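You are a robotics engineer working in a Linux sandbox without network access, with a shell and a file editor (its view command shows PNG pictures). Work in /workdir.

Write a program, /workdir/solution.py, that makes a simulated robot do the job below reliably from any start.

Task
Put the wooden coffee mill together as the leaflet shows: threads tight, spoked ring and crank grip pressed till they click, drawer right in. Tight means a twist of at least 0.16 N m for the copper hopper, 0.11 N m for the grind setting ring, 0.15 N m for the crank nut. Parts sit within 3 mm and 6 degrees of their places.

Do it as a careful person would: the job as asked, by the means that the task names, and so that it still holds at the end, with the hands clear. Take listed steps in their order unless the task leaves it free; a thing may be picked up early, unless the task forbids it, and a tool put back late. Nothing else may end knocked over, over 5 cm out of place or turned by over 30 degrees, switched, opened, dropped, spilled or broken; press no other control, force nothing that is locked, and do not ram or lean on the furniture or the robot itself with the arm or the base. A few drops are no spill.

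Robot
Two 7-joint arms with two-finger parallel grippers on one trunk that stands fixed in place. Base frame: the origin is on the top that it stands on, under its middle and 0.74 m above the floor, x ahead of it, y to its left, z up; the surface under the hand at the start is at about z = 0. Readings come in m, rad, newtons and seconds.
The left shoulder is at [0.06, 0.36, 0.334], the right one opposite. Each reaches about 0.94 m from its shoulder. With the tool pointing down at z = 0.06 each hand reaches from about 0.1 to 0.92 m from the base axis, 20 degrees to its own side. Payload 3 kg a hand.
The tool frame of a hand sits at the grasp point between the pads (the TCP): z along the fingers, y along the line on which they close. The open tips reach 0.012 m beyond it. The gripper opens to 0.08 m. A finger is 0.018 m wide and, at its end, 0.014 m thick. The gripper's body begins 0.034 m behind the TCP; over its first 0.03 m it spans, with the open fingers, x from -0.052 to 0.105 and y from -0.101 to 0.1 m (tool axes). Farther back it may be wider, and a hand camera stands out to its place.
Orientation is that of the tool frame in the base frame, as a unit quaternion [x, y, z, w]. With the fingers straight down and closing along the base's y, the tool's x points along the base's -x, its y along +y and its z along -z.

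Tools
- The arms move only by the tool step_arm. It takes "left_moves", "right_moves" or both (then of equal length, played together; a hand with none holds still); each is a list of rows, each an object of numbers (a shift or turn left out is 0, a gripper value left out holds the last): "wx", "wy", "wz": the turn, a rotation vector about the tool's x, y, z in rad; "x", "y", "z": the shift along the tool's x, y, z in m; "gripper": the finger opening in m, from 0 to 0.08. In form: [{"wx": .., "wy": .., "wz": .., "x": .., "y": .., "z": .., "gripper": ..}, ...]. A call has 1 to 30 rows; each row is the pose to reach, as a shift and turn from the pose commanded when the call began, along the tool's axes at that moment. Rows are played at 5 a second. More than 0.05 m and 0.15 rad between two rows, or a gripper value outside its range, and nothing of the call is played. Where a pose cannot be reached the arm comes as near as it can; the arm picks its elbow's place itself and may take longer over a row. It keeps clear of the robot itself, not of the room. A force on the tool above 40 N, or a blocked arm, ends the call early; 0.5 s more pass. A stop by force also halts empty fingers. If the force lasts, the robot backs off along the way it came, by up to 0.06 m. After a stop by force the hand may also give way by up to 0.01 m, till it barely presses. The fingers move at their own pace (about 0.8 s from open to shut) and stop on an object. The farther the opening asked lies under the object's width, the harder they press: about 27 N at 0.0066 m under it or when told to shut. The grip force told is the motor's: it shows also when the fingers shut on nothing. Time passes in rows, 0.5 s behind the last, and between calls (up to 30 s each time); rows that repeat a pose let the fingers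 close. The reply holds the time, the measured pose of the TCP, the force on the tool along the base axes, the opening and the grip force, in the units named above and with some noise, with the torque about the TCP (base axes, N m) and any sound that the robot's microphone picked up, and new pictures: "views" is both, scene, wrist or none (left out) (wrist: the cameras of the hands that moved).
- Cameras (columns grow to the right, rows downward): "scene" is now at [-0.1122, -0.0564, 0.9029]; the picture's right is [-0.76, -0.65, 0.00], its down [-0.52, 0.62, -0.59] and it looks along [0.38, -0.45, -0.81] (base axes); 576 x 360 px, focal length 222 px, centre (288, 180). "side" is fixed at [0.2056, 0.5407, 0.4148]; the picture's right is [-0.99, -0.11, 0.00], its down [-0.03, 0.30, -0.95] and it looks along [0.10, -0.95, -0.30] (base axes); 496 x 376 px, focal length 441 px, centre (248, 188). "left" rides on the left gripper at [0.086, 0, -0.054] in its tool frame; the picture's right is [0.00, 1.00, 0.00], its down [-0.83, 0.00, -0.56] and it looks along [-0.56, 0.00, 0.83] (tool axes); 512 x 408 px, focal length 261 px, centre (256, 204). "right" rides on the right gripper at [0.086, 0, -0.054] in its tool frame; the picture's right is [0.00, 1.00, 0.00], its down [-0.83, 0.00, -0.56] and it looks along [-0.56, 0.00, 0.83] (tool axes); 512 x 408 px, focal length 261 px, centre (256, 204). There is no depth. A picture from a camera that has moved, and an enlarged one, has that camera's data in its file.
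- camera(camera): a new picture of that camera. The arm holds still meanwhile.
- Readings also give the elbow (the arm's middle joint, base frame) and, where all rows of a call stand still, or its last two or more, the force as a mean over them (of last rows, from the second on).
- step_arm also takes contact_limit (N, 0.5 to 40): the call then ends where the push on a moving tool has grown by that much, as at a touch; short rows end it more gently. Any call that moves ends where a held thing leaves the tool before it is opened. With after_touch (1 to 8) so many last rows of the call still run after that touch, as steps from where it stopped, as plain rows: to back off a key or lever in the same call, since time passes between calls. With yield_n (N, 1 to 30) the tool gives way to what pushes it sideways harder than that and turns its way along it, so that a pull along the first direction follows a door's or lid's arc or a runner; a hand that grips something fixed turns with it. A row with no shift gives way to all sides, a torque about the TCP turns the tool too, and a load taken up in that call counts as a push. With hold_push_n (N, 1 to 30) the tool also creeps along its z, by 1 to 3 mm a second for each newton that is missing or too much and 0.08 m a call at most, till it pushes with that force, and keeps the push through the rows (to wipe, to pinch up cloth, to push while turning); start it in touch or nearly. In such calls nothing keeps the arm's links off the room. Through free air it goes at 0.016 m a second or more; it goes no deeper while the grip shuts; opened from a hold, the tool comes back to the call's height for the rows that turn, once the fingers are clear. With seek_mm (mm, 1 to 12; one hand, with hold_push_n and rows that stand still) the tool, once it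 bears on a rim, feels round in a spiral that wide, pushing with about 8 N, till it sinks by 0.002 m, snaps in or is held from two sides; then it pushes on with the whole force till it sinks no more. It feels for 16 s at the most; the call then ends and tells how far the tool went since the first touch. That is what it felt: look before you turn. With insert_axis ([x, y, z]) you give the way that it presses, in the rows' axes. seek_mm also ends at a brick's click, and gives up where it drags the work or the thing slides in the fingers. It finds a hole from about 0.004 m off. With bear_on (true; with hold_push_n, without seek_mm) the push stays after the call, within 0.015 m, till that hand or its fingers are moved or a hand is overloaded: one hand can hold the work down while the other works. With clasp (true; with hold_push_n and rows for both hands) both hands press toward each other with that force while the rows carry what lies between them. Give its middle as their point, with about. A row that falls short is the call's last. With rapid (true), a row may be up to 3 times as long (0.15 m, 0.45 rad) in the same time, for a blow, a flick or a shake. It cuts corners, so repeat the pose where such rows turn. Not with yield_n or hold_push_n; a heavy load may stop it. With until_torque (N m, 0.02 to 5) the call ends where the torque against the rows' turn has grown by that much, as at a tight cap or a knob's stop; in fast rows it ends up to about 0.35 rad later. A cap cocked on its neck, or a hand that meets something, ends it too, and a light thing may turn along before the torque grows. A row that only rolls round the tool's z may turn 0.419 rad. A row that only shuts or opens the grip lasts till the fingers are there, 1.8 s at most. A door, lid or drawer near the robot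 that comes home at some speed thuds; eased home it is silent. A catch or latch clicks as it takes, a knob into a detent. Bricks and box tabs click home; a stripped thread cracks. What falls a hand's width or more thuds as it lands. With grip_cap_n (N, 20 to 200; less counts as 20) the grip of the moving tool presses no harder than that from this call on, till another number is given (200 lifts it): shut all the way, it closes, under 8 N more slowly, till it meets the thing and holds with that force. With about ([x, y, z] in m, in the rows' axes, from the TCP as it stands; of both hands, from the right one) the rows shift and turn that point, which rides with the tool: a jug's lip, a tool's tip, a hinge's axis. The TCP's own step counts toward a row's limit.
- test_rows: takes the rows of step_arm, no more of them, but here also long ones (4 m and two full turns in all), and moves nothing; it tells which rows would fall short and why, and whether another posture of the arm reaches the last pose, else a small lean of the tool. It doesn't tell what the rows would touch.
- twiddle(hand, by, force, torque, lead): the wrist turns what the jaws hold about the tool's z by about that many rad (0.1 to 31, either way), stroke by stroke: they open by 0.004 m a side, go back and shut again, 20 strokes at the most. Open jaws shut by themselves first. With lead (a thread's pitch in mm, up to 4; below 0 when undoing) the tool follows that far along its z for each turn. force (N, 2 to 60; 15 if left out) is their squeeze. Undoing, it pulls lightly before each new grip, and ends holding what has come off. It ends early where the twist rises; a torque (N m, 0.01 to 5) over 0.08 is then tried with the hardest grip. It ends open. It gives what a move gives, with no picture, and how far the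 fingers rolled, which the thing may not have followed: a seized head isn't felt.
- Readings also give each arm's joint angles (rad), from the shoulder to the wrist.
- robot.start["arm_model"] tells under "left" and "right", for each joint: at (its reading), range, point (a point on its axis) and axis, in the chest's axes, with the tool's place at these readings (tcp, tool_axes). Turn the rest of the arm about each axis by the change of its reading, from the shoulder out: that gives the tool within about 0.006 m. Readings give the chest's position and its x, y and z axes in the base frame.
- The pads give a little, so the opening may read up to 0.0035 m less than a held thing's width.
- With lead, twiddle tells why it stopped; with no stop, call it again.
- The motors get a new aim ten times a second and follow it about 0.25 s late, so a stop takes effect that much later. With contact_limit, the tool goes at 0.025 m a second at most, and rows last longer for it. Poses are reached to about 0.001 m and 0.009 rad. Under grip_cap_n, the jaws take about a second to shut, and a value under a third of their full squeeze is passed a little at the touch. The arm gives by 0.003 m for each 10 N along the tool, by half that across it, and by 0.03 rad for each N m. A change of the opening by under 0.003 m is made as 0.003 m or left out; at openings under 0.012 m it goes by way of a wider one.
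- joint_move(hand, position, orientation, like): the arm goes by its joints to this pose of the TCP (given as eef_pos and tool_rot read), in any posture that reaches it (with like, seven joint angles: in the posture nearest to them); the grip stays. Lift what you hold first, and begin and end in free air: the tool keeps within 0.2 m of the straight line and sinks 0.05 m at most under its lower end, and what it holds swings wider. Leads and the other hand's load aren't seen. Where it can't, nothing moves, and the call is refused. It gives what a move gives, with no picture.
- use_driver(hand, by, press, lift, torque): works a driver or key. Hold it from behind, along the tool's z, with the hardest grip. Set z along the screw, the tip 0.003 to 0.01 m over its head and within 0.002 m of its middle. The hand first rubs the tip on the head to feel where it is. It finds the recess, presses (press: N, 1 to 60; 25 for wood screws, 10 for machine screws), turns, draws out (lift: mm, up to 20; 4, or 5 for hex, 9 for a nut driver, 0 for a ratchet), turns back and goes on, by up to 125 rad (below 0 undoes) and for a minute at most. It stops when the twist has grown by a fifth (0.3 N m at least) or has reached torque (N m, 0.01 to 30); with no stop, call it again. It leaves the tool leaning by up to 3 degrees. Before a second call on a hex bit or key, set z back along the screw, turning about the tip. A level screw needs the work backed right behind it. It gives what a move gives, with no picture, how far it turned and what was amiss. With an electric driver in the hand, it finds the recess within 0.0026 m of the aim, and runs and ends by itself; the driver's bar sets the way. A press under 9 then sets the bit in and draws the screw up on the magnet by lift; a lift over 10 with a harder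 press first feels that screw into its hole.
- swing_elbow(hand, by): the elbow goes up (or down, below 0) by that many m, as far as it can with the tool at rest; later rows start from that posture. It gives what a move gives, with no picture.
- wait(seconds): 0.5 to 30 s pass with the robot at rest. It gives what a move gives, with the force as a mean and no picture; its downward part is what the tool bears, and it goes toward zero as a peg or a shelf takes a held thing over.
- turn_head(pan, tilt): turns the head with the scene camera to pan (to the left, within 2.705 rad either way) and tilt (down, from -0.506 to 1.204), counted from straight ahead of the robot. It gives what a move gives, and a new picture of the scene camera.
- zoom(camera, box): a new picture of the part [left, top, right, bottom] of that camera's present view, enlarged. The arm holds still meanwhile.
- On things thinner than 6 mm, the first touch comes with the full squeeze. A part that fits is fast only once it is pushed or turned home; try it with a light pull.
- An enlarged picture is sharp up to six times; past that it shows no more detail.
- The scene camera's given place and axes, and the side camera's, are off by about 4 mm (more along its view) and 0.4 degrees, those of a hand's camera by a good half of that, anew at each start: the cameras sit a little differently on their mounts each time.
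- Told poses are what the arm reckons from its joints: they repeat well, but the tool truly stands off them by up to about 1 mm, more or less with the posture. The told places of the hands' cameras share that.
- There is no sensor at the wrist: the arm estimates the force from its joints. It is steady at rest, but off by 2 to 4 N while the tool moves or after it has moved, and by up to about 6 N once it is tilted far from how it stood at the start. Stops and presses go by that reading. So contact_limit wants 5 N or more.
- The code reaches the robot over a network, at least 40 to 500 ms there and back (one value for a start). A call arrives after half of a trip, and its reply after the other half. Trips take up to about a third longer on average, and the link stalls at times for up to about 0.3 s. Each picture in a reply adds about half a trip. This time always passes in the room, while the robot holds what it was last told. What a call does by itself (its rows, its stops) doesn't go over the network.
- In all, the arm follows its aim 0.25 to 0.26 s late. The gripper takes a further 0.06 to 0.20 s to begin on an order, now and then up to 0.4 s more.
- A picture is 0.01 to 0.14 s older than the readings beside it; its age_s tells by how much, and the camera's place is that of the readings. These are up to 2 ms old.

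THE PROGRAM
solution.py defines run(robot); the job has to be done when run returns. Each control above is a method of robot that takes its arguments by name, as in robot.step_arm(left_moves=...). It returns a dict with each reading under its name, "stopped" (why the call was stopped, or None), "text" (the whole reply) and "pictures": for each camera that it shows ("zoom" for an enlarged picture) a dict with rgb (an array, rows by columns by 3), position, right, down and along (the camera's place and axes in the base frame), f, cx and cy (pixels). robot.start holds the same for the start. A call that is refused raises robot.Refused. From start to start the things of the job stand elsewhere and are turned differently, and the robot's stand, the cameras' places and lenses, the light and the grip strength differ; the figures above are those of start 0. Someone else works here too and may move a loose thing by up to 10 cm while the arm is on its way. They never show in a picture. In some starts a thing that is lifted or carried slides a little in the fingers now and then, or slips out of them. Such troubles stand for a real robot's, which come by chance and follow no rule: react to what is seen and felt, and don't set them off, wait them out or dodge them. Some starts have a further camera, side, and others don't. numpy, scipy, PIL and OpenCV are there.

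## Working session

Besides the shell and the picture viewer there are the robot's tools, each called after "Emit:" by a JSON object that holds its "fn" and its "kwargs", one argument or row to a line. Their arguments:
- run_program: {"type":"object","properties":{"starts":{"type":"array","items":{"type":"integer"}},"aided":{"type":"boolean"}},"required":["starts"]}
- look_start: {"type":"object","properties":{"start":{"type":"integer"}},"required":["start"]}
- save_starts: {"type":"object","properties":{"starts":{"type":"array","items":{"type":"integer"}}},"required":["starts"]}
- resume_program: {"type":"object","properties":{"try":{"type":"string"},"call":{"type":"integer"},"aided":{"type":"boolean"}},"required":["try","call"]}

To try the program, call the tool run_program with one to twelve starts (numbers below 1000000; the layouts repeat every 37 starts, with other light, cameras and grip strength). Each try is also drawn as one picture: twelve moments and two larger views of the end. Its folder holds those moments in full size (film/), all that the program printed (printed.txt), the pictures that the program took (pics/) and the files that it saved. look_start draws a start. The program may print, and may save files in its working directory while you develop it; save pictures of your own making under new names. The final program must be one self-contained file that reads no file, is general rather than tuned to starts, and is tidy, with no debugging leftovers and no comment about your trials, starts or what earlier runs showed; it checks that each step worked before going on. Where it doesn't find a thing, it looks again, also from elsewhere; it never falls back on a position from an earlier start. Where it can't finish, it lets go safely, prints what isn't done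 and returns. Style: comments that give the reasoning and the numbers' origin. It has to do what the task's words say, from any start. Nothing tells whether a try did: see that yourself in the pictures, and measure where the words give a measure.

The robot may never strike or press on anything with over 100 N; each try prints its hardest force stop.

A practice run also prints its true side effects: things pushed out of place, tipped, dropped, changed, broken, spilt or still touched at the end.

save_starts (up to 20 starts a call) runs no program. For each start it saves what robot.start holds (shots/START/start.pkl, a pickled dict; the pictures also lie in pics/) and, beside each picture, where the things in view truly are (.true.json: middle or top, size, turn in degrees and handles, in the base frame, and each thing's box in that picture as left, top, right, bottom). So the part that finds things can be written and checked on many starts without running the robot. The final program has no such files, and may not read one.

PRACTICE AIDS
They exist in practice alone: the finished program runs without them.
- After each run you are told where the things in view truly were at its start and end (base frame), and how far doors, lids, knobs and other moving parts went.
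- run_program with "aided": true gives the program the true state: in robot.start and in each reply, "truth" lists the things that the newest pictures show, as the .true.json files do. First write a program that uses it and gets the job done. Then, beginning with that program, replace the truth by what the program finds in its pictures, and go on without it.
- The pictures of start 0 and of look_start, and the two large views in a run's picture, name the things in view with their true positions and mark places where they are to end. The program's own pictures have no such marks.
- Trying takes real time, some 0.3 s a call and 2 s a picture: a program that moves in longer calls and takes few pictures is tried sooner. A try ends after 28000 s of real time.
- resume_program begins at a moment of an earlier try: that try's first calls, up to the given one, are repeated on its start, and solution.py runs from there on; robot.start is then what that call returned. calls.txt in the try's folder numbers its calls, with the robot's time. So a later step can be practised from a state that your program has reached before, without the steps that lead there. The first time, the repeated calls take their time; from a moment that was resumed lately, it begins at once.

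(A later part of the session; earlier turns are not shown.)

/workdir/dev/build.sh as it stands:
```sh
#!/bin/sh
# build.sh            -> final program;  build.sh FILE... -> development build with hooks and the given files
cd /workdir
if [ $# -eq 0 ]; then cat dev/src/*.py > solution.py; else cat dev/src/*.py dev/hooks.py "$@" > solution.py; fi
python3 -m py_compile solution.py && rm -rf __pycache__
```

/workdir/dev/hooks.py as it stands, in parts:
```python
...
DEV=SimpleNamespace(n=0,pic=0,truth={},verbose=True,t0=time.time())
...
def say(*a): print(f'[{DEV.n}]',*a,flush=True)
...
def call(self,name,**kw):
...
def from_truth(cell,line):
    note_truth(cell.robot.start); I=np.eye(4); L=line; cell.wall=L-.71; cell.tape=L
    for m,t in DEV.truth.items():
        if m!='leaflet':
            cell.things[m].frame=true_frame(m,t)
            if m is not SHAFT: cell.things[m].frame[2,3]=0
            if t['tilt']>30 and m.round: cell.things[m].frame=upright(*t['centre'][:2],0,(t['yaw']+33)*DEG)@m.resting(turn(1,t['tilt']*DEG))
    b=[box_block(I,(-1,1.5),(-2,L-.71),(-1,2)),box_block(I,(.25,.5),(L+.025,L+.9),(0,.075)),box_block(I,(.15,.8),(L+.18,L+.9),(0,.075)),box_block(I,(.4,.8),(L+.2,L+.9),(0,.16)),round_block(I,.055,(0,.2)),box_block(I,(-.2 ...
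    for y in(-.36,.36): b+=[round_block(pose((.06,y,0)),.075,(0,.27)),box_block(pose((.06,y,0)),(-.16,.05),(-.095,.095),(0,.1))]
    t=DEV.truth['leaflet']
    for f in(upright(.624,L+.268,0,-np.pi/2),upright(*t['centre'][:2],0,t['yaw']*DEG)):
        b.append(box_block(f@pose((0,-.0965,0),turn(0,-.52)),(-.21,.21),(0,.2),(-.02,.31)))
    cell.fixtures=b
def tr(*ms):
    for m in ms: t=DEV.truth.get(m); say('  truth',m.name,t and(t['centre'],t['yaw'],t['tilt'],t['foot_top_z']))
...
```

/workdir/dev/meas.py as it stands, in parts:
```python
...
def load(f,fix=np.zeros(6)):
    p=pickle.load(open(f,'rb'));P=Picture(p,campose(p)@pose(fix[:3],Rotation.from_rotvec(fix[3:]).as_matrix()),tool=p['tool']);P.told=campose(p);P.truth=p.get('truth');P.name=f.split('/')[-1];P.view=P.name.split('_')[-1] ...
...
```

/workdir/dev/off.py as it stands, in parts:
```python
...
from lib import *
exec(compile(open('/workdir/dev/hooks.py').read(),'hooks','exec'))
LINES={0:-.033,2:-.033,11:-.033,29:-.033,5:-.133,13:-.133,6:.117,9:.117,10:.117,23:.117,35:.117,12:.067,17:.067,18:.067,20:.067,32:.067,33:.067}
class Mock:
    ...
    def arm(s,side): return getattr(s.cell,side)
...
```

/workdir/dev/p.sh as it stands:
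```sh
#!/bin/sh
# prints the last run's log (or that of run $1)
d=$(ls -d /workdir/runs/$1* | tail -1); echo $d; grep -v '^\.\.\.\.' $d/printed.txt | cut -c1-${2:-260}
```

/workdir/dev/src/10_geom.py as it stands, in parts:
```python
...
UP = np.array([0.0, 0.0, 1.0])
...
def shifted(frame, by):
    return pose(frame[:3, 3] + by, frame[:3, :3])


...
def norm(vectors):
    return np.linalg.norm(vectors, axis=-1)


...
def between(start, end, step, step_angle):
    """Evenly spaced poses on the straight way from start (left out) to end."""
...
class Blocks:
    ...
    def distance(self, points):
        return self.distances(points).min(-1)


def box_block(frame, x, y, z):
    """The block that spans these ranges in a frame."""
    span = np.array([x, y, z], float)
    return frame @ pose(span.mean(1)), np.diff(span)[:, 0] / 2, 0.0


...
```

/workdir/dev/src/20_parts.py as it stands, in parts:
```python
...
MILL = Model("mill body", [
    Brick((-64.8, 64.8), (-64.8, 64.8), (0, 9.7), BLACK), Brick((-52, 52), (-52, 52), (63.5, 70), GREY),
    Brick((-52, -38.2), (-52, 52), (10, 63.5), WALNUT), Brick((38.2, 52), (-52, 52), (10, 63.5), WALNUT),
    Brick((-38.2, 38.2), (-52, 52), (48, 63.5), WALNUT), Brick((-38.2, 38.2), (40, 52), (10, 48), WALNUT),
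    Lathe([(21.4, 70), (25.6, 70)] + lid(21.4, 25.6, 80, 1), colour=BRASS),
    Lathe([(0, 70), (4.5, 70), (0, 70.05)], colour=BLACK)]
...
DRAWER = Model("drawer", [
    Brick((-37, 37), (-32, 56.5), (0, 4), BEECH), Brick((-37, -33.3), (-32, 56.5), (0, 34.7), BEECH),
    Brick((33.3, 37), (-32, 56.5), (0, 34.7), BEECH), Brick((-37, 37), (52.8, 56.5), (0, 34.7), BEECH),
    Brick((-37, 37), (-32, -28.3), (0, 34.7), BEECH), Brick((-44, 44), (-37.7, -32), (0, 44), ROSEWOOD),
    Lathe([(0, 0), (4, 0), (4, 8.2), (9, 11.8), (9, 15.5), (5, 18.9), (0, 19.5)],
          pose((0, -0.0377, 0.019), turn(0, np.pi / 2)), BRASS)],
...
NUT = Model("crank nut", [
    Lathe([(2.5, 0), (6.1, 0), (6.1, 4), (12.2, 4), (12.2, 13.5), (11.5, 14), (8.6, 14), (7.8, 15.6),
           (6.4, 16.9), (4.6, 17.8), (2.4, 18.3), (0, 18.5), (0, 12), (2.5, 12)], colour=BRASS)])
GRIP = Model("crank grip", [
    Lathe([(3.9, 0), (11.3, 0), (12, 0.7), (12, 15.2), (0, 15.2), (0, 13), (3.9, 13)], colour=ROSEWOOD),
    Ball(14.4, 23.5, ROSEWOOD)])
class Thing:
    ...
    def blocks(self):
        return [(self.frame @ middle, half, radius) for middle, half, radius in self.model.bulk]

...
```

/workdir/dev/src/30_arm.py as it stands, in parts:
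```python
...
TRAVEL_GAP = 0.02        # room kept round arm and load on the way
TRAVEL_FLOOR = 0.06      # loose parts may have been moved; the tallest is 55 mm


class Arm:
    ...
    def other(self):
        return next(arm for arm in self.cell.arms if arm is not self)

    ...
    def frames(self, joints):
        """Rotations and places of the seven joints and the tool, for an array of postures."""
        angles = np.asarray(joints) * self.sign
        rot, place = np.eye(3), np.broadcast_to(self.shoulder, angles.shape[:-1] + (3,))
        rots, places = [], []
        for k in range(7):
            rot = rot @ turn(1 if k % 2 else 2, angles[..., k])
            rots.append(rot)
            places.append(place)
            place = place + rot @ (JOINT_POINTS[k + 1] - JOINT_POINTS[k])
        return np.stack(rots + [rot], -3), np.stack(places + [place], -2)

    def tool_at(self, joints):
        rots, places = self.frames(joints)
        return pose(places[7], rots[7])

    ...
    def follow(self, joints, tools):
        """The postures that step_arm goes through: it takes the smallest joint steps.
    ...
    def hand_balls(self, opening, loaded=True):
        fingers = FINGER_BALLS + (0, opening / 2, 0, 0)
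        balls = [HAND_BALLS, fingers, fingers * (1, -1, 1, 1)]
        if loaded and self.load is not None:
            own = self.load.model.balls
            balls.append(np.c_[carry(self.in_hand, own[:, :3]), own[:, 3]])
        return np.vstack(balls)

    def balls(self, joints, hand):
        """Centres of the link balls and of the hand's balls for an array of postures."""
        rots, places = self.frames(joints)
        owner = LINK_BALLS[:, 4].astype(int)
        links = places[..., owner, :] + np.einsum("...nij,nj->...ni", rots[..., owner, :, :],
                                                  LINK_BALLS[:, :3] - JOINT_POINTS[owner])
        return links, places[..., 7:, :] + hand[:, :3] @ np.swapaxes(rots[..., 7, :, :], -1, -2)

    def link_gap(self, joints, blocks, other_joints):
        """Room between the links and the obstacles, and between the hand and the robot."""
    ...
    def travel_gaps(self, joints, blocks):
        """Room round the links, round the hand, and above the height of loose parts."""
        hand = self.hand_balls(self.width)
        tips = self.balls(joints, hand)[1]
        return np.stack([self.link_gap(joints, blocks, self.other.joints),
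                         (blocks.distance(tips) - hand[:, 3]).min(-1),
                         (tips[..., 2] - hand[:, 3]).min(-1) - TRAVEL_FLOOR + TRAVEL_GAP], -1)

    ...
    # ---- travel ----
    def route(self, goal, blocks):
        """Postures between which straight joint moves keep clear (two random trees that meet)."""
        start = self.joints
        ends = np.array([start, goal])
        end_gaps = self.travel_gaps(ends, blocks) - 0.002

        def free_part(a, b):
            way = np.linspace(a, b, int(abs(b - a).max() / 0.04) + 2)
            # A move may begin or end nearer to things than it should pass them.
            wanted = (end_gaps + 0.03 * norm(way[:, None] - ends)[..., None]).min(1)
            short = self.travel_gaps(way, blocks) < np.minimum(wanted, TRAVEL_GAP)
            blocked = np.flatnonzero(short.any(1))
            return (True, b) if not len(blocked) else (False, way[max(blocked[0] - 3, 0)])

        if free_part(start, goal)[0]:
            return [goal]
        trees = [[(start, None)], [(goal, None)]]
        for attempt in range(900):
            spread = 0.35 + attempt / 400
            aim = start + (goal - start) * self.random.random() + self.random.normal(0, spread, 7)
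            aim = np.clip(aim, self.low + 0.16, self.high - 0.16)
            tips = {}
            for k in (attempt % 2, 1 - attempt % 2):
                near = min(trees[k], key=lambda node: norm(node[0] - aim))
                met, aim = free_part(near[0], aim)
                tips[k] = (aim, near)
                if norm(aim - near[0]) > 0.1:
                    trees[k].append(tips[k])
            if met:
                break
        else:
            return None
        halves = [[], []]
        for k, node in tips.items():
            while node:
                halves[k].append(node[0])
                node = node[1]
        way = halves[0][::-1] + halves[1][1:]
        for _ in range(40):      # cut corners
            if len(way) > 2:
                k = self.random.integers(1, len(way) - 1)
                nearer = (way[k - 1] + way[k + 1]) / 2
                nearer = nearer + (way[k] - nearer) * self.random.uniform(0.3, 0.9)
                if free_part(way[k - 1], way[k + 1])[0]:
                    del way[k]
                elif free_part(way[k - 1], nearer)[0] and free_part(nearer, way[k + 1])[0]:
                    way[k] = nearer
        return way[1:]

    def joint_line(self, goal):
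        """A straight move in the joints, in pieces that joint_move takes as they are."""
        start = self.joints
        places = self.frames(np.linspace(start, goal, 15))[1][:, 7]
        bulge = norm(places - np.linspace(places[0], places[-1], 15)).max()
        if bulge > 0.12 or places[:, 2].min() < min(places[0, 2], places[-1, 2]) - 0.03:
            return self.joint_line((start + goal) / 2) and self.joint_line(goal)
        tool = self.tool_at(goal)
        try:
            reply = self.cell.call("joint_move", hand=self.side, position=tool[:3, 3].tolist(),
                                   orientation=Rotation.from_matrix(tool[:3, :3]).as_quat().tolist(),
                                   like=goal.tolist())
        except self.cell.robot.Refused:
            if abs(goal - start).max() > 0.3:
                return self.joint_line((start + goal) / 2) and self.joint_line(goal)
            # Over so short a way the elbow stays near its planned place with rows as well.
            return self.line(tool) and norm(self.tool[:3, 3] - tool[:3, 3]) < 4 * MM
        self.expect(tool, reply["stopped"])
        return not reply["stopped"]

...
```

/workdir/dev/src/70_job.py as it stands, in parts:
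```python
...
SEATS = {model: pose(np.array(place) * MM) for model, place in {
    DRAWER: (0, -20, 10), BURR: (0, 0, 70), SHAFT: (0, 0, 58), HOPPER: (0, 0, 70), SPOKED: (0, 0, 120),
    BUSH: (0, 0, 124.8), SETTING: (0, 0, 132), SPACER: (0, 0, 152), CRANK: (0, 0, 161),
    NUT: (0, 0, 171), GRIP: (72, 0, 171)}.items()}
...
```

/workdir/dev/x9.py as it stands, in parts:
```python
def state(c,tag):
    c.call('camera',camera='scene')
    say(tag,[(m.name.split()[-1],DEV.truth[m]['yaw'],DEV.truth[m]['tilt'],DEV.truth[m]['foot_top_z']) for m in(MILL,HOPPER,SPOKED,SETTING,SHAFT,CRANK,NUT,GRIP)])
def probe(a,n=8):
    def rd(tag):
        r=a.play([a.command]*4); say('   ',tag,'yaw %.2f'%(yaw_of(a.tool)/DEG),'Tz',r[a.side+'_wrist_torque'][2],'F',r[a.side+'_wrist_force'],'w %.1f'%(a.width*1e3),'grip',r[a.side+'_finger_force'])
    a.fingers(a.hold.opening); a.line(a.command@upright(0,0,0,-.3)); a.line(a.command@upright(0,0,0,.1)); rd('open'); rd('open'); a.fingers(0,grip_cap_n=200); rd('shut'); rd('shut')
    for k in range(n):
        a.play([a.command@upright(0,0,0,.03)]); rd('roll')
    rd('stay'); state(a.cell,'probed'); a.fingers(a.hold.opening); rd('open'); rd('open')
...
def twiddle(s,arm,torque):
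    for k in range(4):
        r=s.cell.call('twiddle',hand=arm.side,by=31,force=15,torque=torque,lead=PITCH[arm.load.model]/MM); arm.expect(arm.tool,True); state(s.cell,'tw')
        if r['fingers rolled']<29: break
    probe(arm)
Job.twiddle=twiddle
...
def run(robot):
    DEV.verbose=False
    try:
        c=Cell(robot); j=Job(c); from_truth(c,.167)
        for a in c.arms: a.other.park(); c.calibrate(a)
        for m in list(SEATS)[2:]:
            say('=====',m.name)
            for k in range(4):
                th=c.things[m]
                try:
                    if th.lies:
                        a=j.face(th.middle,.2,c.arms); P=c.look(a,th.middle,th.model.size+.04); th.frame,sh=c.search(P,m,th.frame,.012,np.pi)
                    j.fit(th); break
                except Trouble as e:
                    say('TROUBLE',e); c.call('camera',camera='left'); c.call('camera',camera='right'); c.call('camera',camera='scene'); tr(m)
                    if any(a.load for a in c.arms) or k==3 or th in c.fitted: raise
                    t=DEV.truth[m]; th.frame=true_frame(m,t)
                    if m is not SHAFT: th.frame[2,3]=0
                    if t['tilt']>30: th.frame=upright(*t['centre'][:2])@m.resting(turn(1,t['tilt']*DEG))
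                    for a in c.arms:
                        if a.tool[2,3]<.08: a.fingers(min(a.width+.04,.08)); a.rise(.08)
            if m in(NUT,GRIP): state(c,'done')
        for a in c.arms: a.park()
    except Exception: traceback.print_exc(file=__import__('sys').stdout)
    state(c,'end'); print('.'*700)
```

```bash
cd /workdir; python3 - <<'E'
import re
p='dev/src/30_arm.py'; s=open(p).read()
old=s[s.index("    def route(self, goal, blocks):"):s.index("    def joint_line(self, goal):")]
new='''    def route(self, goal, blocks):
        """Postures between which straight joint moves keep clear, or None."""
        start = self.joints
        ends = np.array([start, goal])
        end_gaps = self.travel_gaps(ends, blocks) - 0.002

        def free_part(a, b):
            way = np.linspace(a, b, int(abs(b - a).max() / 0.04) + 2)
            # A move may begin or end nearer to things than it should pass them.
            wanted = (end_gaps + 0.03 * norm(way[:, None] - ends)[..., None]).min(1)
            short = self.travel_gaps(way, blocks) < np.minimum(wanted, TRAVEL_GAP)
            blocked = np.flatnonzero(short.any(1))
            return (True, b) if not len(blocked) else (False, way[max(blocked[0] - 3, 0)])

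        def raised(joints):
            tool = self.tool_at(joints)
            for height in (0.05, 0.1, 0.16):
                way, good = self.follow(joints, between(tool, shifted(tool, height * UP), 0.02, 1))
                if good[0]:
                    yield [way[-1, 0]]

        def tool_path(way):
            places = self.frames(np.linspace(way[:-1], way[1:], 8))[1][..., 7, :]
            return norm(np.diff(places, axis=0)).sum()

        # Mostly the straight way will do, or one that begins or ends with a lift.
        simple = [[start] + first + last + [goal]
                  for first, last in itertools.product([[], *raised(start)], [[], *raised(goal)])]
        for way in sorted(simple, key=tool_path):
            if all(free_part(a, b)[0] for a, b in zip(way, way[1:])):
                return way[1:]
        found = list(filter(None, (self.grown_route(start, goal, free_part) for _ in range(3))))
        return min(found, key=tool_path)[1:] if found else None

    def grown_route(self, start, goal, free_part):
        """Grows random trees of free moves from both ends till they meet."""
        trees = [[(start, None)], [(goal, None)]]
        for attempt in range(600):
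            spread = 0.3 + attempt / 300
            aim = start + (goal - start) * self.random.random() + self.random.normal(0, spread, 7)
            aim = np.clip(aim, self.low + 0.16, self.high - 0.16)
            tips = {}
            for k in (attempt % 2, 1 - attempt % 2):
                near = min(trees[k], key=lambda node: norm(node[0] - aim))
                met, aim = free_part(near[0], aim)
                tips[k] = (aim, near)
                if norm(aim - near[0]) > 0.1:
                    trees[k].append(tips[k])
            if met:
                break
        else:
            return None
        halves = [[], []]
        for k, node in tips.items():
            while node:
                halves[k].append(node[0])
                node = node[1]
        way = halves[0][::-1] + halves[1][1:]
        for _ in range(40):      # cut corners
            if len(way) > 2:
                k = self.random.integers(1, len(way) - 1)
                nearer = (way[k - 1] + way[k + 1]) / 2
                nearer = nearer + (way[k] - nearer) * self.random.uniform(0.3, 0.9)
                if free_part(way[k - 1], way[k + 1])[0]:
                    del way[k]
                elif free_part(way[k - 1], nearer)[0] and free_part(nearer, way[k + 1])[0]:
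                    way[k] = nearer
        return way

'''
s=s.replace(old,new)
s=s.replace('''        """Room round the links, round the hand, and above the height of loose parts."""
        hand = self.hand_balls(self.width)
        tips = self.balls(joints, hand)[1]
        return np.stack([self.link_gap(joints, blocks, self.other.joints),
                         (blocks.distance(tips) - hand[:, 3]).min(-1),
                         (tips[..., 2] - hand[:, 3]).min(-1) - TRAVEL_FLOOR + TRAVEL_GAP], -1)''',
'''        """Room round the links, round the hand, above the height of loose parts, and under a load's ceiling."""
        hand = self.hand_balls(self.width)
        tips = self.balls(joints, hand)[1]
        return np.stack([self.link_gap(joints, blocks, self.other.joints),
                         (blocks.distance(tips) - hand[:, 3]).min(-1),
                         (tips[..., 2] - hand[:, 3]).min(-1) - TRAVEL_FLOOR + TRAVEL_GAP,
                         (LOAD_CEILING if self.load else 2) - tips[..., -1, 2] + TRAVEL_GAP], -1)''')
s=s.replace('''TRAVEL_FLOOR = 0.06      # loose parts may have been moved; the tallest is 55 mm
''','''TRAVEL_FLOOR = 0.06      # loose parts may have been moved; the tallest is 55 mm
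LOAD_CEILING = 0.33      # no part has to be carried higher to get over the shaft
''')
open(p,'w').write(s)
p='dev/hooks.py'; s=open(p).read()
s=s.replace("b=[box_block(I,(-1,1.5),(-2,L-.71),(-1,2)),","b=[box_block(I,(-1,1.5),(-2,L-.71),(-1,2)),box_block(I,(.73,2),(-2,2),(-1,2)),")
open(p,'w').write(s)
E
dev/p.sh 029_start21 300 | grep -i -B2 -A2 "stop" | head -30; ls shots/21/pics
```

```text
[32]   in hand moved [-0.38  0.33  0.07] [-0.09  0.24  0.  ] origin [ 0.52  0.48 96.17]
[33]   fit009 mill at [ 390.56 -103.59   -0.23] yaw -87.8 tilt 0.0 share 0.93
[35] step_arm r {'contact_limit': 7.0} [ 390.8 -103.3  154.5] F [-2.4, -0.2, -0.6] T [0.0, -0.2, 0.19] w 7.6 | stopped in row 15 (right hand): touch
[36] step_arm r {'contact_limit': 7.0} [ 390.7 -103.2  154.5] F [-1.2, -0.5, -0.2] T [0.03, -0.21, 0.15] w 7.6 | stopped in row 3 (right hand): touch
[38] ===== copper hopper
[38] plan copper hopper left cost 2.5+1.5 w59 pitch 40 in way [] uses [('l', 1.5), ('r', 1.5)] 1.1s
[42]   fit010 copper hopper at [433.11   9.07  -0.5 ] yaw -88.0 tilt 0.0 share 0.86
[47] joint_move l {} [696.2   0.2 530.6] F [-0.8, 3.9, -3.4] T [-0.35, -0.09, -0.21] w 58.3 | stopped (left hand): the force on the tool passed its limit at 40 N (the readings are from after the stop); the commanded pose is now the measured one
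[47] TROUBLE the left arm was stopped on its way
[50]   truth copper hopper ([0.709, -0.008, 0.519], -147.0, 67, [0.47, 0.569])
Traceback (most recent call last):
--
    ~~~~~~~~~~~~~~^^^^^^^^^^^^^
  File "solution.py", line 762, in travel
    raise Trouble(f"the {self.side} arm was stopped on its way")
<run_path>.Trouble: the left arm was stopped on its way
[51] end [('body', -88.0, 0, [0.0, 0.08]), ('hopper', -147.0, 67, [0.47, 0.569]), ('ring', -65.0, 0, [0.0, 0.02]), ('ring', -80.0, 0, [0.0, 0.02]), ('shaft', -88.0, 0, [0.058, 0.183]), ('crank', -33.0, 0, [0.0, 0.023]), ('nut', 176.0, 0, [0.0, 0.019]), ('grip', -6.0, 84, [-0.008, 0.036])]
000_left.json
000_left.png
000_left.true.json
000_right.json
000_right.png
000_right.true.json
000_scene.json
000_scene.png
000_scene.true.json
000_side.json
000_side.png
000_side.true.json
```

View /workdir/shots/21/pics/000_scene.png

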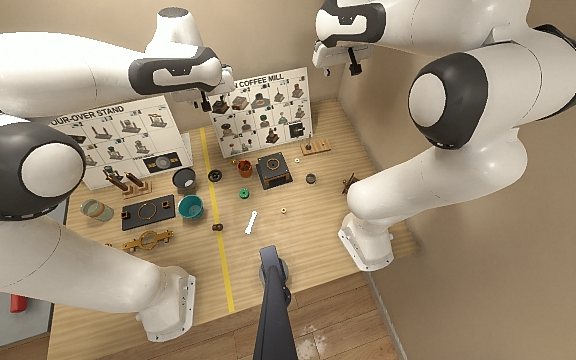

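```bash
cd /workdir; python3 - <<'E'
p='dev/x9.py'; s=open(p).read()
s=s.replace("""    for k in range(4):
        r=s.cell.call('twiddle'""","""    for k in range(7):
        r=s.cell.call('twiddle'""")
s=s.replace("""        if r['fingers rolled']<29: break
    probe(arm)""","""        say('stopped=',r['stopped'])
        if r['stopped'] and r['fingers rolled']<1.5: break
    if arm.load.model is NUT: probe(arm)""")
s=s.replace("for m in list(SEATS)[2:]:","for m in list(SEATS):")
s=s.replace("if any(a.load for a in c.arms) or k==3 or th in c.fitted: raise","if any(a.load for a in c.arms) or k==3 or th in c.fitted or 'stopped' in str(e) or DEV.truth[m]['foot_top_z'][0]>.02: raise")
s=s.replace("if m in(NUT,GRIP): state(c,'done')","if m in(NUT,GRIP): state(c,'done')\n            if m is DRAWER: c.call('camera',camera='scene'); tr(DRAWER,MILL)")
open(p,'w').write(s)
E
dev/build.sh dev/x9.py; cd dev; timeout 500 python3 feas.py 21 2>&1 | grep -v "^\[.*plan\|^\[.*fit" | tail
```

```text
=== start 21
[0]   move bronze bush right cost 0.9+0.9 w20 pitch 20 in way [] [ 0.21 -0.1 ] -> [ 0.18 -0.04] 1.9s
[228] post left cost 2.4 [-0.17 -0.98 -0.  ] 1.0
[246]   move crank grip left cost 3.2+1.5 w37 pitch 0 in way [] [0.2  0.15] -> [ 0.26 -0.01] 0.8s
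RESULT 21 ok 38s 288 calls
```

Emit:
{"fn": "run_program", "kwargs": {
  "starts": [3,8,21,28],
  "aided": true
}}

```text
start 3: the program ran to its end; ended at 379 s after 225 calls; force stops 0; side effects: mill ring is still touched; picture: runs/030_start3/film.png
truly, at the start (base frame, m): wooden coffee mill middle [0.423, -0.133, 0.04], turned -91.0 degrees; grounds drawer middle [0.288, -0.41, 0.022], turned 168.0 degrees; ring burr middle [0.102, -0.19, 0.01], turned -41.0 degrees; burr shaft middle [0.431, -0.3, 0.066], turned -89.0 degrees; bronze bush middle [0.262, -0.236, 0.012], turned -160.0 degrees; crank spacer middle [0.317, -0.221, 0.004], turned -138.0 degrees; mill crank middle [0.252, 0.01, 0.012], turned 62.0 degrees; copper hopper middle [0.218, -0.117, 0.028], turned 55.0 degrees; spoked bearing ring middle [0.418, 0.107, 0.01], turned -141.0 degrees; grind setting ring middle [0.299, -0.097, 0.01], turned -91.0 degrees; crank nut middle [0.395, -0.01, 0.009], turned 109.0 degrees; crank grip middle [0.326, 0.115, 0.014], turned -128.0 degrees; shaft holder middle [0.432, -0.335, 0.014], turned -89.0 degrees; leaflet middle [0.614, -0.078, 0.133], turned -89.0 degrees; mesh filter middle [0.44, 0.25, 0.032], turned -90.0 degrees; teal dripper middle [0.31, 0.239, 0.033], turned -90.0 degrees
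truly, at the end (base frame, m): wooden coffee mill middle [0.425, -0.134, 0.04], turned -91.0 degrees; grounds drawer middle [0.404, -0.133, 0.032], turned -91.0 degrees; ring burr middle [0.424, -0.137, 0.104], turned -150.0 degrees; burr shaft middle [0.431, -0.3, 0.066], turned -89.0 degrees; bronze bush middle [0.262, -0.236, 0.012], turned -160.0 degrees; crank spacer middle [0.317, -0.221, 0.004], turned -138.0 degrees; mill crank middle [0.252, 0.01, 0.012], turned 62.0 degrees; copper hopper middle [0.164, 0.047, 0.028], turned 1.0 degrees; spoked bearing ring middle [0.418, 0.107, 0.01], turned -141.0 degrees; grind setting ring middle [0.135, -0.058, 0.01], turned 162.0 degrees; crank nut middle [0.395, -0.01, 0.009], turned 109.0 degrees; crank grip middle [0.326, 0.115, 0.014], turned -128.0 degrees; leaflet middle [0.614, -0.078, 0.133], turned -89.0 degrees; shaft holder middle [0.432, -0.335, 0.014], turned -89.0 degrees; mesh filter middle [0.44, 0.25, 0.032], turned -90.0 degrees; teal dripper middle [0.31, 0.239, 0.033], turned -90.0 degrees
'contact_limit': 7.0} [ 425.3 -136.8  103.3] F [0.0, 1.8, 0.8] T [0.17, -0.15, -0.16] w 41.0 | stopped in row 4 (left hand): touch
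[211] step_arm l {'contact_limit': 7.0} [ 424.  -134.6  103.6] F [0.1, 0.8, 0.2] T [-0.05, -0.25, 0.02] w 41.0 | stopped in row 5 (left hand): touch
[212] step_arm l {'contact_limit': 7.0} [ 424.4 -134.   103.2] F [1.7, 1.5, 0.6] T [0.02, -0.2, -0.14] w 41.0 | stopped in row 5 (left hand): touch
[214] step_arm l {'contact_limit': 7.0} [ 422.6 -137.3  105.5] F [0.7, 1.2, 0.7] T [0.14, 0.09, -0.18] w 41.0 | stopped in row 4 (left hand): touch
[215] step_arm l {'contact_limit': 7.0} [ 422.4 -137.1  105.5] F [0.2, 1.4, 1.1] T [0.03, -0.1, -0.14] w 41.0 | stopped in row 4 (left hand): touch
[217] step_arm l {'contact_limit': 7.0} [ 425.6 -133.9  101.9] F [-0.9, 1.2, 1.4] T [0.14, -0.04, 0.0] w 41.0 | stopped in row 8 (left hand): touch
[218] step_arm l {'contact_limit': 7.0} [ 425.6 -133.8  101.9] F [-0.9, 1.1, 1.2] T [0.15, -0.06, -0.02] w 41.0 | stopped in row 4 (left hand): touch
[219] TROUBLE the ring burr does not go down to its place
[222]   truth ring burr ([0.424, -0.137, 0.104], -150.0, 11, [0.088, 0.119])
Traceback (most recent call last):
  File "solution.py", line 2062, in run
    j.fit(th); break
    ~~~~~^^^^
  File "solution.py", line 1904, in fit
    arm = self.lower_on(thing)
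  File "solution.py", line 1734, in lower_on
    raise Trouble(f"the {thing} does not go down to its place")
<run_path>.Trouble: the ring burr does not go down to its place
[223] end [('body', -91.0, 0, [0.0, 0.08]), ('hopper', 1.0, 0, [0.0, 0.055]), ('ring', -141.0, 0, [0.0, 0.02]), ('ring', 162.0, 0, [0.0, 0.02]), ('shaft', -89.0, 0, [0.004, 0.129]), ('crank', 62.0, 0, [0.0, 0.023]), ('nut', 109.0, 0, [0.0, 0.019]), ('grip', -128.0, 84, [-0.008, 0.036])]
............................................................................................................................................................................................................................................................................................................................................................................................................................................................................................................................................................................................................................................................................................................................

start 8: the program ran to its end; ended at 568 s after 331 calls; force stops 0; side effects: mill spider is still touched; picture: runs/030_start8/film.png
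truly, at the start (base frame, m): wooden coffee mill middle [0.419, -0.117, 0.04], turned -86.0 degrees; grounds drawer middle [0.246, -0.372, 0.022], turned 53.0 degrees; ring burr middle [0.27, -0.203, 0.01], turned -18.0 degrees; burr shaft middle [0.457, -0.237, 0.066], turned -95.0 degrees; crank spacer middle [0.23, 0.072, 0.004], turned -58.0 degrees; mill crank middle [0.228, 0.003, 0.012], turned 163.0 degrees; copper hopper middle [0.48, 0.011, 0.028], turned 89.0 degrees; spoked bearing ring middle [0.455, 0.115, 0.01], turned -80.0 degrees; grind setting ring middle [0.384, 0.002, 0.01], turned 77.0 degrees; crank nut middle [0.248, -0.139, 0.009], turned 110.0 degrees; crank grip middle [0.294, 0.088, 0.014], turned 117.0 degrees; shaft holder middle [0.454, -0.272, 0.014], turned -95.0 degrees; leaflet middle [0.624, -0.12, 0.133], turned -90.0 degrees; leaflet middle [0.624, 0.435, 0.133], turned -90.0 degrees; mesh filter middle [0.44, 0.25, 0.032], turned -90.0 degrees; walnut post middle [0.475, 0.43, 0.074], turned -90.0 degrees
truly, at the end (base frame, m): wooden coffee mill middle [0.423, -0.118, 0.04], turned -86.0 degrees; grounds drawer middle [0.402, -0.119, 0.032], turned -86.0 degrees; ring burr middle [0.423, -0.118, 0.08], turned -67.0 degrees; burr shaft middle [0.423, -0.118, 0.121], turned -86.0 degrees; bronze bush middle [0.385, -0.239, 0.012], turned -55.0 degrees; crank spacer middle [0.23, 0.072, 0.004], turned -58.0 degrees; mill crank middle [0.228, 0.003, 0.012], turned 163.0 degrees; copper hopper middle [0.423, -0.118, 0.097], turned -75.0 degrees; spoked bearing ring middle [0.426, -0.119, 0.196], turned 157.0 degrees; grind setting ring middle [0.384, 0.002, 0.01], turned 77.0 degrees; crank nut middle [0.374, 0.079, 0.009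], turned 120.0 degrees; crank grip middle [0.294, 0.088, 0.014], turned 117.0 degrees; leaflet middle [0.624, -0.12, 0.133], turned -90.0 degrees; shaft holder middle [0.455, -0.272, 0.014], turned -95.0 degrees; mesh filter middle [0.44, 0.25, 0.032], turned -90.0 degrees; teal dripper middle [0.31, 0.239, 0.033], turned -90.0 degrees
t_limit': 7.0} [ 422.8 -120.8  154.2] F [-0.2, -1.8, 1.3] T [0.2, -0.03, 0.06] w 20.9 | stopped in row 4 (left hand): touch
[315] step_arm l {'contact_limit': 7.0} [ 424.  -117.6  153.7] F [-0.9, -2.5, 0.2] T [0.2, -0.2, 0.07] w 20.9 | stopped in row 5 (left hand): touch
[316] step_arm l {'contact_limit': 7.0} [ 424.  -118.2  153.5] F [-0.3, -2.1, 0.6] T [0.18, -0.12, 0.06] w 20.9 | stopped in row 4 (left hand): touch
[318] step_arm l {'contact_limit': 7.0} [ 421.5 -118.4  152.6] F [0.6, -0.7, 0.9] T [0.08, 0.03, 0.03] w 20.9 | stopped in row 4 (left hand): touch
[319] step_arm l {'contact_limit': 7.0} [ 421.2 -118.4  152.4] F [0.5, -0.2, 0.9] T [0.11, 0.07, 0.03] w 20.9 | stopped in row 4 (left hand): touch
[321] step_arm l {'contact_limit': 7.0} [ 425.8 -120.4  154.2] F [1.3, 1.1, 0.9] T [0.03, 0.05, -0.01] w 20.9 | stopped in row 4 (left hand): touch
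[322] step_arm l {'contact_limit': 7.0} [ 425.6 -120.5  154.2] F [1.2, 1.0, 1.9] T [0.02, 0.09, -0.01] w 20.9 | stopped in row 4 (left hand): touch
[323] TROUBLE the spoked ring does not go down to its place
[326]   truth spoked ring ([0.426, -0.119, 0.196], 157.0, 3, [0.185, 0.208])
Traceback (most recent call last):
  File "solution.py", line 2062, in run
    j.fit(th); break
    ~~~~~^^^^
  File "solution.py", line 1904, in fit
    arm = self.lower_on(thing)
  File "solution.py", line 1734, in lower_on
    raise Trouble(f"the {thing} does not go down to its place")
<run_path>.Trouble: the spoked ring does not go down to its place
[327] end [('body', -86.0, 0, [0.0, 0.08]), ('hopper', -75.0, 0, [0.07, 0.125]), ('ring', 157.0, 3, [0.185, 0.208]), ('ring', 77.0, 0, [0.0, 0.02]), ('shaft', -86.0, 0, [0.058, 0.183]), ('crank', 163.0, 0, [0.0, 0.023]), ('nut', 120.0, 0, [0.0, 0.019]), ('grip', 117.0, 84, [-0.008, 0.036])]
............................................................................................................................................................................................................................................................................................................................................................................................................................................................................................................................................................................................................................................................................................................................

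start 21: the program ran to its end; ended at 1145 s after 442 calls; force stops 0; side effects: none; picture: runs/030_start21/film.png
truly, at the start (base frame, m): wooden coffee mill middle [0.391, -0.104, 0.04], turned -88.0 degrees; grounds drawer middle [0.22, -0.406, 0.022], turned 132.0 degrees; ring burr middle [0.316, -0.246, 0.01], turned 23.0 degrees; burr shaft middle [0.464, -0.285, 0.066], turned -93.0 degrees; bronze bush middle [0.209, -0.095, 0.012], turned 47.0 degrees; crank spacer middle [0.421, -0.219, 0.004], turned -179.0 degrees; mill crank middle [0.203, 0.037, 0.012], turned -33.0 degrees; copper hopper middle [0.432, 0.01, 0.028], turned -88.0 degrees; spoked bearing ring middle [0.447, 0.141, 0.01], turned -65.0 degrees; grind setting ring middle [0.328, 0.038, 0.01], turned -80.0 degrees; crank nut middle [0.494, 0.052, 0.009], turned 176.0 degrees; crank grip middle [0.218, 0.162, 0.014], turned -6.0 degrees; leaflet middle [0.624, -0.12, 0.133], turned -90.0 degrees; mesh filter middle [0.44, 0.25, 0.032], turned -90.0 degrees; shaft holder middle [0.463, -0.32, 0.014], turned -93.0 degrees; teal dripper middle [0.31, 0.239, 0.033], turned -90.0 degrees
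truly, at the end (base frame, m): wooden coffee mill middle [0.392, -0.103, 0.04], turned -91.0 degrees; grounds drawer middle [0.371, -0.104, 0.032], turned -90.0 degrees; ring burr middle [0.391, -0.104, 0.08], turned -51.0 degrees; burr shaft middle [0.392, -0.104, 0.121], turned -96.0 degrees; bronze bush middle [0.392, -0.104, 0.138], turned -97.0 degrees; crank spacer middle [0.392, -0.104, 0.158], turned -37.0 degrees; mill crank middle [0.392, -0.141, 0.173], turned -89.0 degrees; copper hopper middle [0.392, -0.103, 0.097], turned -163.0 degrees; spoked bearing ring middle [0.392, -0.104, 0.131], turned 41.0 degrees; grind setting ring middle [0.392, -0.104, 0.143], turned -96.0 degrees; crank nut middle [0.392, -0.105, 0.181], turned 149.0 degrees; crank grip middle [0.393, -0.177, 0.19], turned 55.0 degrees
nd): touch
[407] step_arm l {'contact_limit': 7.0} [ 392.9 -172.1  207.6] F [0.0, 0.8, 1.0] T [-0.32, -0.02, -0.09] w 27.4 | stopped in row 4 (left hand): touch
[409] step_arm l {'contact_limit': 7.0} [ 391.5 -173.6  207.6] F [1.4, 0.0, 0.9] T [-0.07, 0.2, -0.07] w 27.4 | stopped in row 5 (left hand): touch
[410] step_arm l {'contact_limit': 7.0} [ 390.6 -173.3  207.2] F [0.3, 0.6, 0.3] T [-0.19, 0.17, 0.02] w 27.4 | stopped in row 4 (left hand): touch
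[412] step_arm l {'contact_limit': 7.0} [ 392.2 -175.1  205.7] F [0.5, 0.8, -2.4] T [-0.34, 0.15, 0.0] w 27.4 | stopped in row 6 (left hand): touch
[417]   fit052 mill at [ 392.43 -104.1    -0.18] yaw -89.8 tilt 0.0 share 0.79
[418]   fit053 crank grip at [ 392.99 -176.12  171.03] yaw -89.9 tilt 0.0 share 0.86
[421] step_arm l {'contact_limit': 7.0} [ 393.1 -176.9  220. ] F [-0.7, 1.2, 0.9] T [-0.13, -0.06, -0.03] w 14.4 | stopped in row 8 (left hand): touch
[425] step_arm l {'contact_limit': 30} [ 393.3 -177.7  216.8] F [0.5, -0.5, 13.0] T [-0.13, 0.12, 0.01] w 14.4 | heard: snap
[431]   fit054 mill at [ 390.61 -103.17    0.55] yaw -90.5 tilt 0.0 share 0.80
[432]   fit055 crank at [ 390.68 -103.79  161.57] yaw -89.4 tilt 0.8 share 0.88
[433] done [('body', -91.0, 0, [0.0, 0.08]), ('hopper', -163.0, 0, [0.07, 0.125]), ('ring', 41.0, 0, [0.121, 0.141]), ('ring', -96.0, 0, [0.133, 0.153]), ('shaft', -96.0, 1, [0.059, 0.184]), ('crank', -89.0, 1, [0.161, 0.185]), ('nut', 149.0, 1, [0.172, 0.191]), ('grip', 55.0, 1, [0.171, 0.208])]
[435] end [('body', -91.0, 0, [0.0, 0.08]), ('hopper', -163.0, 0, [0.07, 0.125]), ('ring', 41.0, 0, [0.121, 0.141]), ('ring', -96.0, 0, [0.133, 0.153]), ('shaft', -96.0, 1, [0.059, 0.184]), ('crank', -89.0, 1, [0.161, 0.185]), ('nut', 149.0, 1, [0.172, 0.191]), ('grip', 55.0, 1, [0.171, 0.208])]
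............................................................................................................................................................................................................................................................................................................................................................................................................................................................................................................................................................................................................................................................................................................................

start 28: the program ran to its end; ended at 667 s after 287 calls; force stops 0; side effects: mill crank is still touched; picture: runs/030_start28/film.png
truly, at the start (base frame, m): wooden coffee mill middle [0.389, -0.117, 0.04], turned -92.0 degrees; grounds drawer middle [0.299, -0.287, 0.022], turned -100.0 degrees; ring burr middle [0.253, -0.184, 0.01], turned 140.0 degrees; burr shaft middle [0.444, -0.232, 0.066], turned -89.0 degrees; bronze bush middle [0.307, -0.417, 0.012], turned 88.0 degrees; crank spacer middle [0.11, 0.08, 0.004], turned -22.0 degrees; mill crank middle [0.198, -0.007, 0.012], turned 30.0 degrees; copper hopper middle [0.157, -0.104, 0.028], turned 7.0 degrees; spoked bearing ring middle [0.426, 0.055, 0.01], turned -6.0 degrees; grind setting ring middle [0.264, -0.1, 0.01], turned -58.0 degrees; crank nut middle [0.082, -0.009, 0.009], turned -53.0 degrees; crank grip middle [0.316, 0.097, 0.014], turned 60.0 degrees; leaflet middle [0.597, -0.073, 0.133], turned -90.0 degrees; shaft holder middle [0.444, -0.267, 0.014], turned -89.0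 degrees; mesh filter middle [0.44, 0.25, 0.032], turned -90.0 degrees
truly, at the end (base frame, m): wooden coffee mill middle [0.393, -0.119, 0.04], turned -94.0 degrees; grounds drawer middle [0.372, -0.118, 0.032], turned -94.0 degrees; ring burr middle [0.393, -0.118, 0.08], turned -54.0 degrees; burr shaft middle [0.393, -0.119, 0.121], turned -94.0 degrees; bronze bush middle [0.393, -0.119, 0.136], turned -5.0 degrees; crank spacer middle [0.393, -0.12, 0.156], turned -74.0 degrees; mill crank middle [0.426, -0.12, 0.205], turned -2.0 degrees; copper hopper middle [0.393, -0.119, 0.097], turned -41.0 degrees; spoked bearing ring middle [0.393, -0.119, 0.13], turned -124.0 degrees; grind setting ring middle [0.393, -0.119, 0.142], turned -84.0 degrees; crank nut middle [0.082, -0.009, 0.009], turned -53.0 degrees; crank grip middle [0.316, 0.097, 0.014], turned 60.0 degrees; leaflet middle [0.597, -0.073, 0.133], turned -90.0 degrees; shaft holder middle [0.444, -0.267, 0.014], turned -89.0 degrees; teal dripper middle [0.31, 0.239, 0.033], turned -90.0 degrees; mesh filter middle [0.44, 0.25, 0.032], turned -90.0 degrees
tilt 0.0 share 0.88
[266] square -1.2751532057934691 [ 392.78 -119.36   57.15] pic 38
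[267] sq [('body', -94.0, 0, [0.0, 0.08]), ('hopper', -41.0, 0, [0.07, 0.125]), ('ring', -124.0, 0, [0.12, 0.14]), ('ring', -84.0, 0, [0.132, 0.152]), ('shaft', -94.0, 0, [0.058, 0.183]), ('crank', 30.0, 0, [0.0, 0.023]), ('nut', -53.0, 0, [0.0, 0.019]), ('grip', 60.0, 84, [-0.008, 0.036])]
[267] plan crank left cost 2.4+1.3 w18 pitch 0 in way [] uses [('r', 0.9), ('l', 1.0), ('l', 1.3)] 0.4s
[272]   fit039 crank at [168.54 -23.51  -0.25] yaw 29.8 tilt 0.0 share 0.88
[279]   fit040 crank at [ 393.72 -116.73  194.63] yaw -0.8 tilt 0.3 share 0.52
[279] TROUBLE the crank does not sit in the fingers as it was taken
[282]   truth crank ([0.426, -0.12, 0.205], -2.0, 0, [0.193, 0.216])
Traceback (most recent call last):
  File "solution.py", line 2062, in run
    j.fit(th); break
    ~~~~~^^^^
  File "solution.py", line 1904, in fit
    arm = self.lower_on(thing)
  File "solution.py", line 1713, in lower_on
    self.see_load(arm)
    ~~~~~~~~~~~~~^^^^^
  File "solution.py", line 1977, in see_load
    b=arm.in_hand; r=_see(self,arm,*a,**k); d=arm.in_hand@inverse(b); say('  in hand moved',d[:3,3]*1e3,rotvec_of(d[:3,:3])/DEG,'origin',arm.in_hand[:3,3]*1e3); return r
                     ~~~~^^^^^^^^^^^^^^^^^
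  File "solution.py", line 1429, in see_load
    raise Trouble(f"the {arm.load} does not sit in the fingers as it was taken")
<run_path>.Trouble: the crank does not sit in the fingers as it was taken
[283] end [('body', -94.0, 0, [0.0, 0.08]), ('hopper', -41.0, 0, [0.07, 0.125]), ('ring', -124.0, 0, [0.12, 0.14]), ('ring', -84.0, 0, [0.132, 0.152]), ('shaft', -94.0, 0, [0.058, 0.183]), ('crank', -2.0, 0, [0.193, 0.216]), ('nut', -53.0, 0, [0.0, 0.019]), ('grip', 60.0, 84, [-0.008, 0.036])]
............................................................................................................................................................................................................................................................................................................................................................................................................................................................................................................................................................................................................................................................................................................................
```

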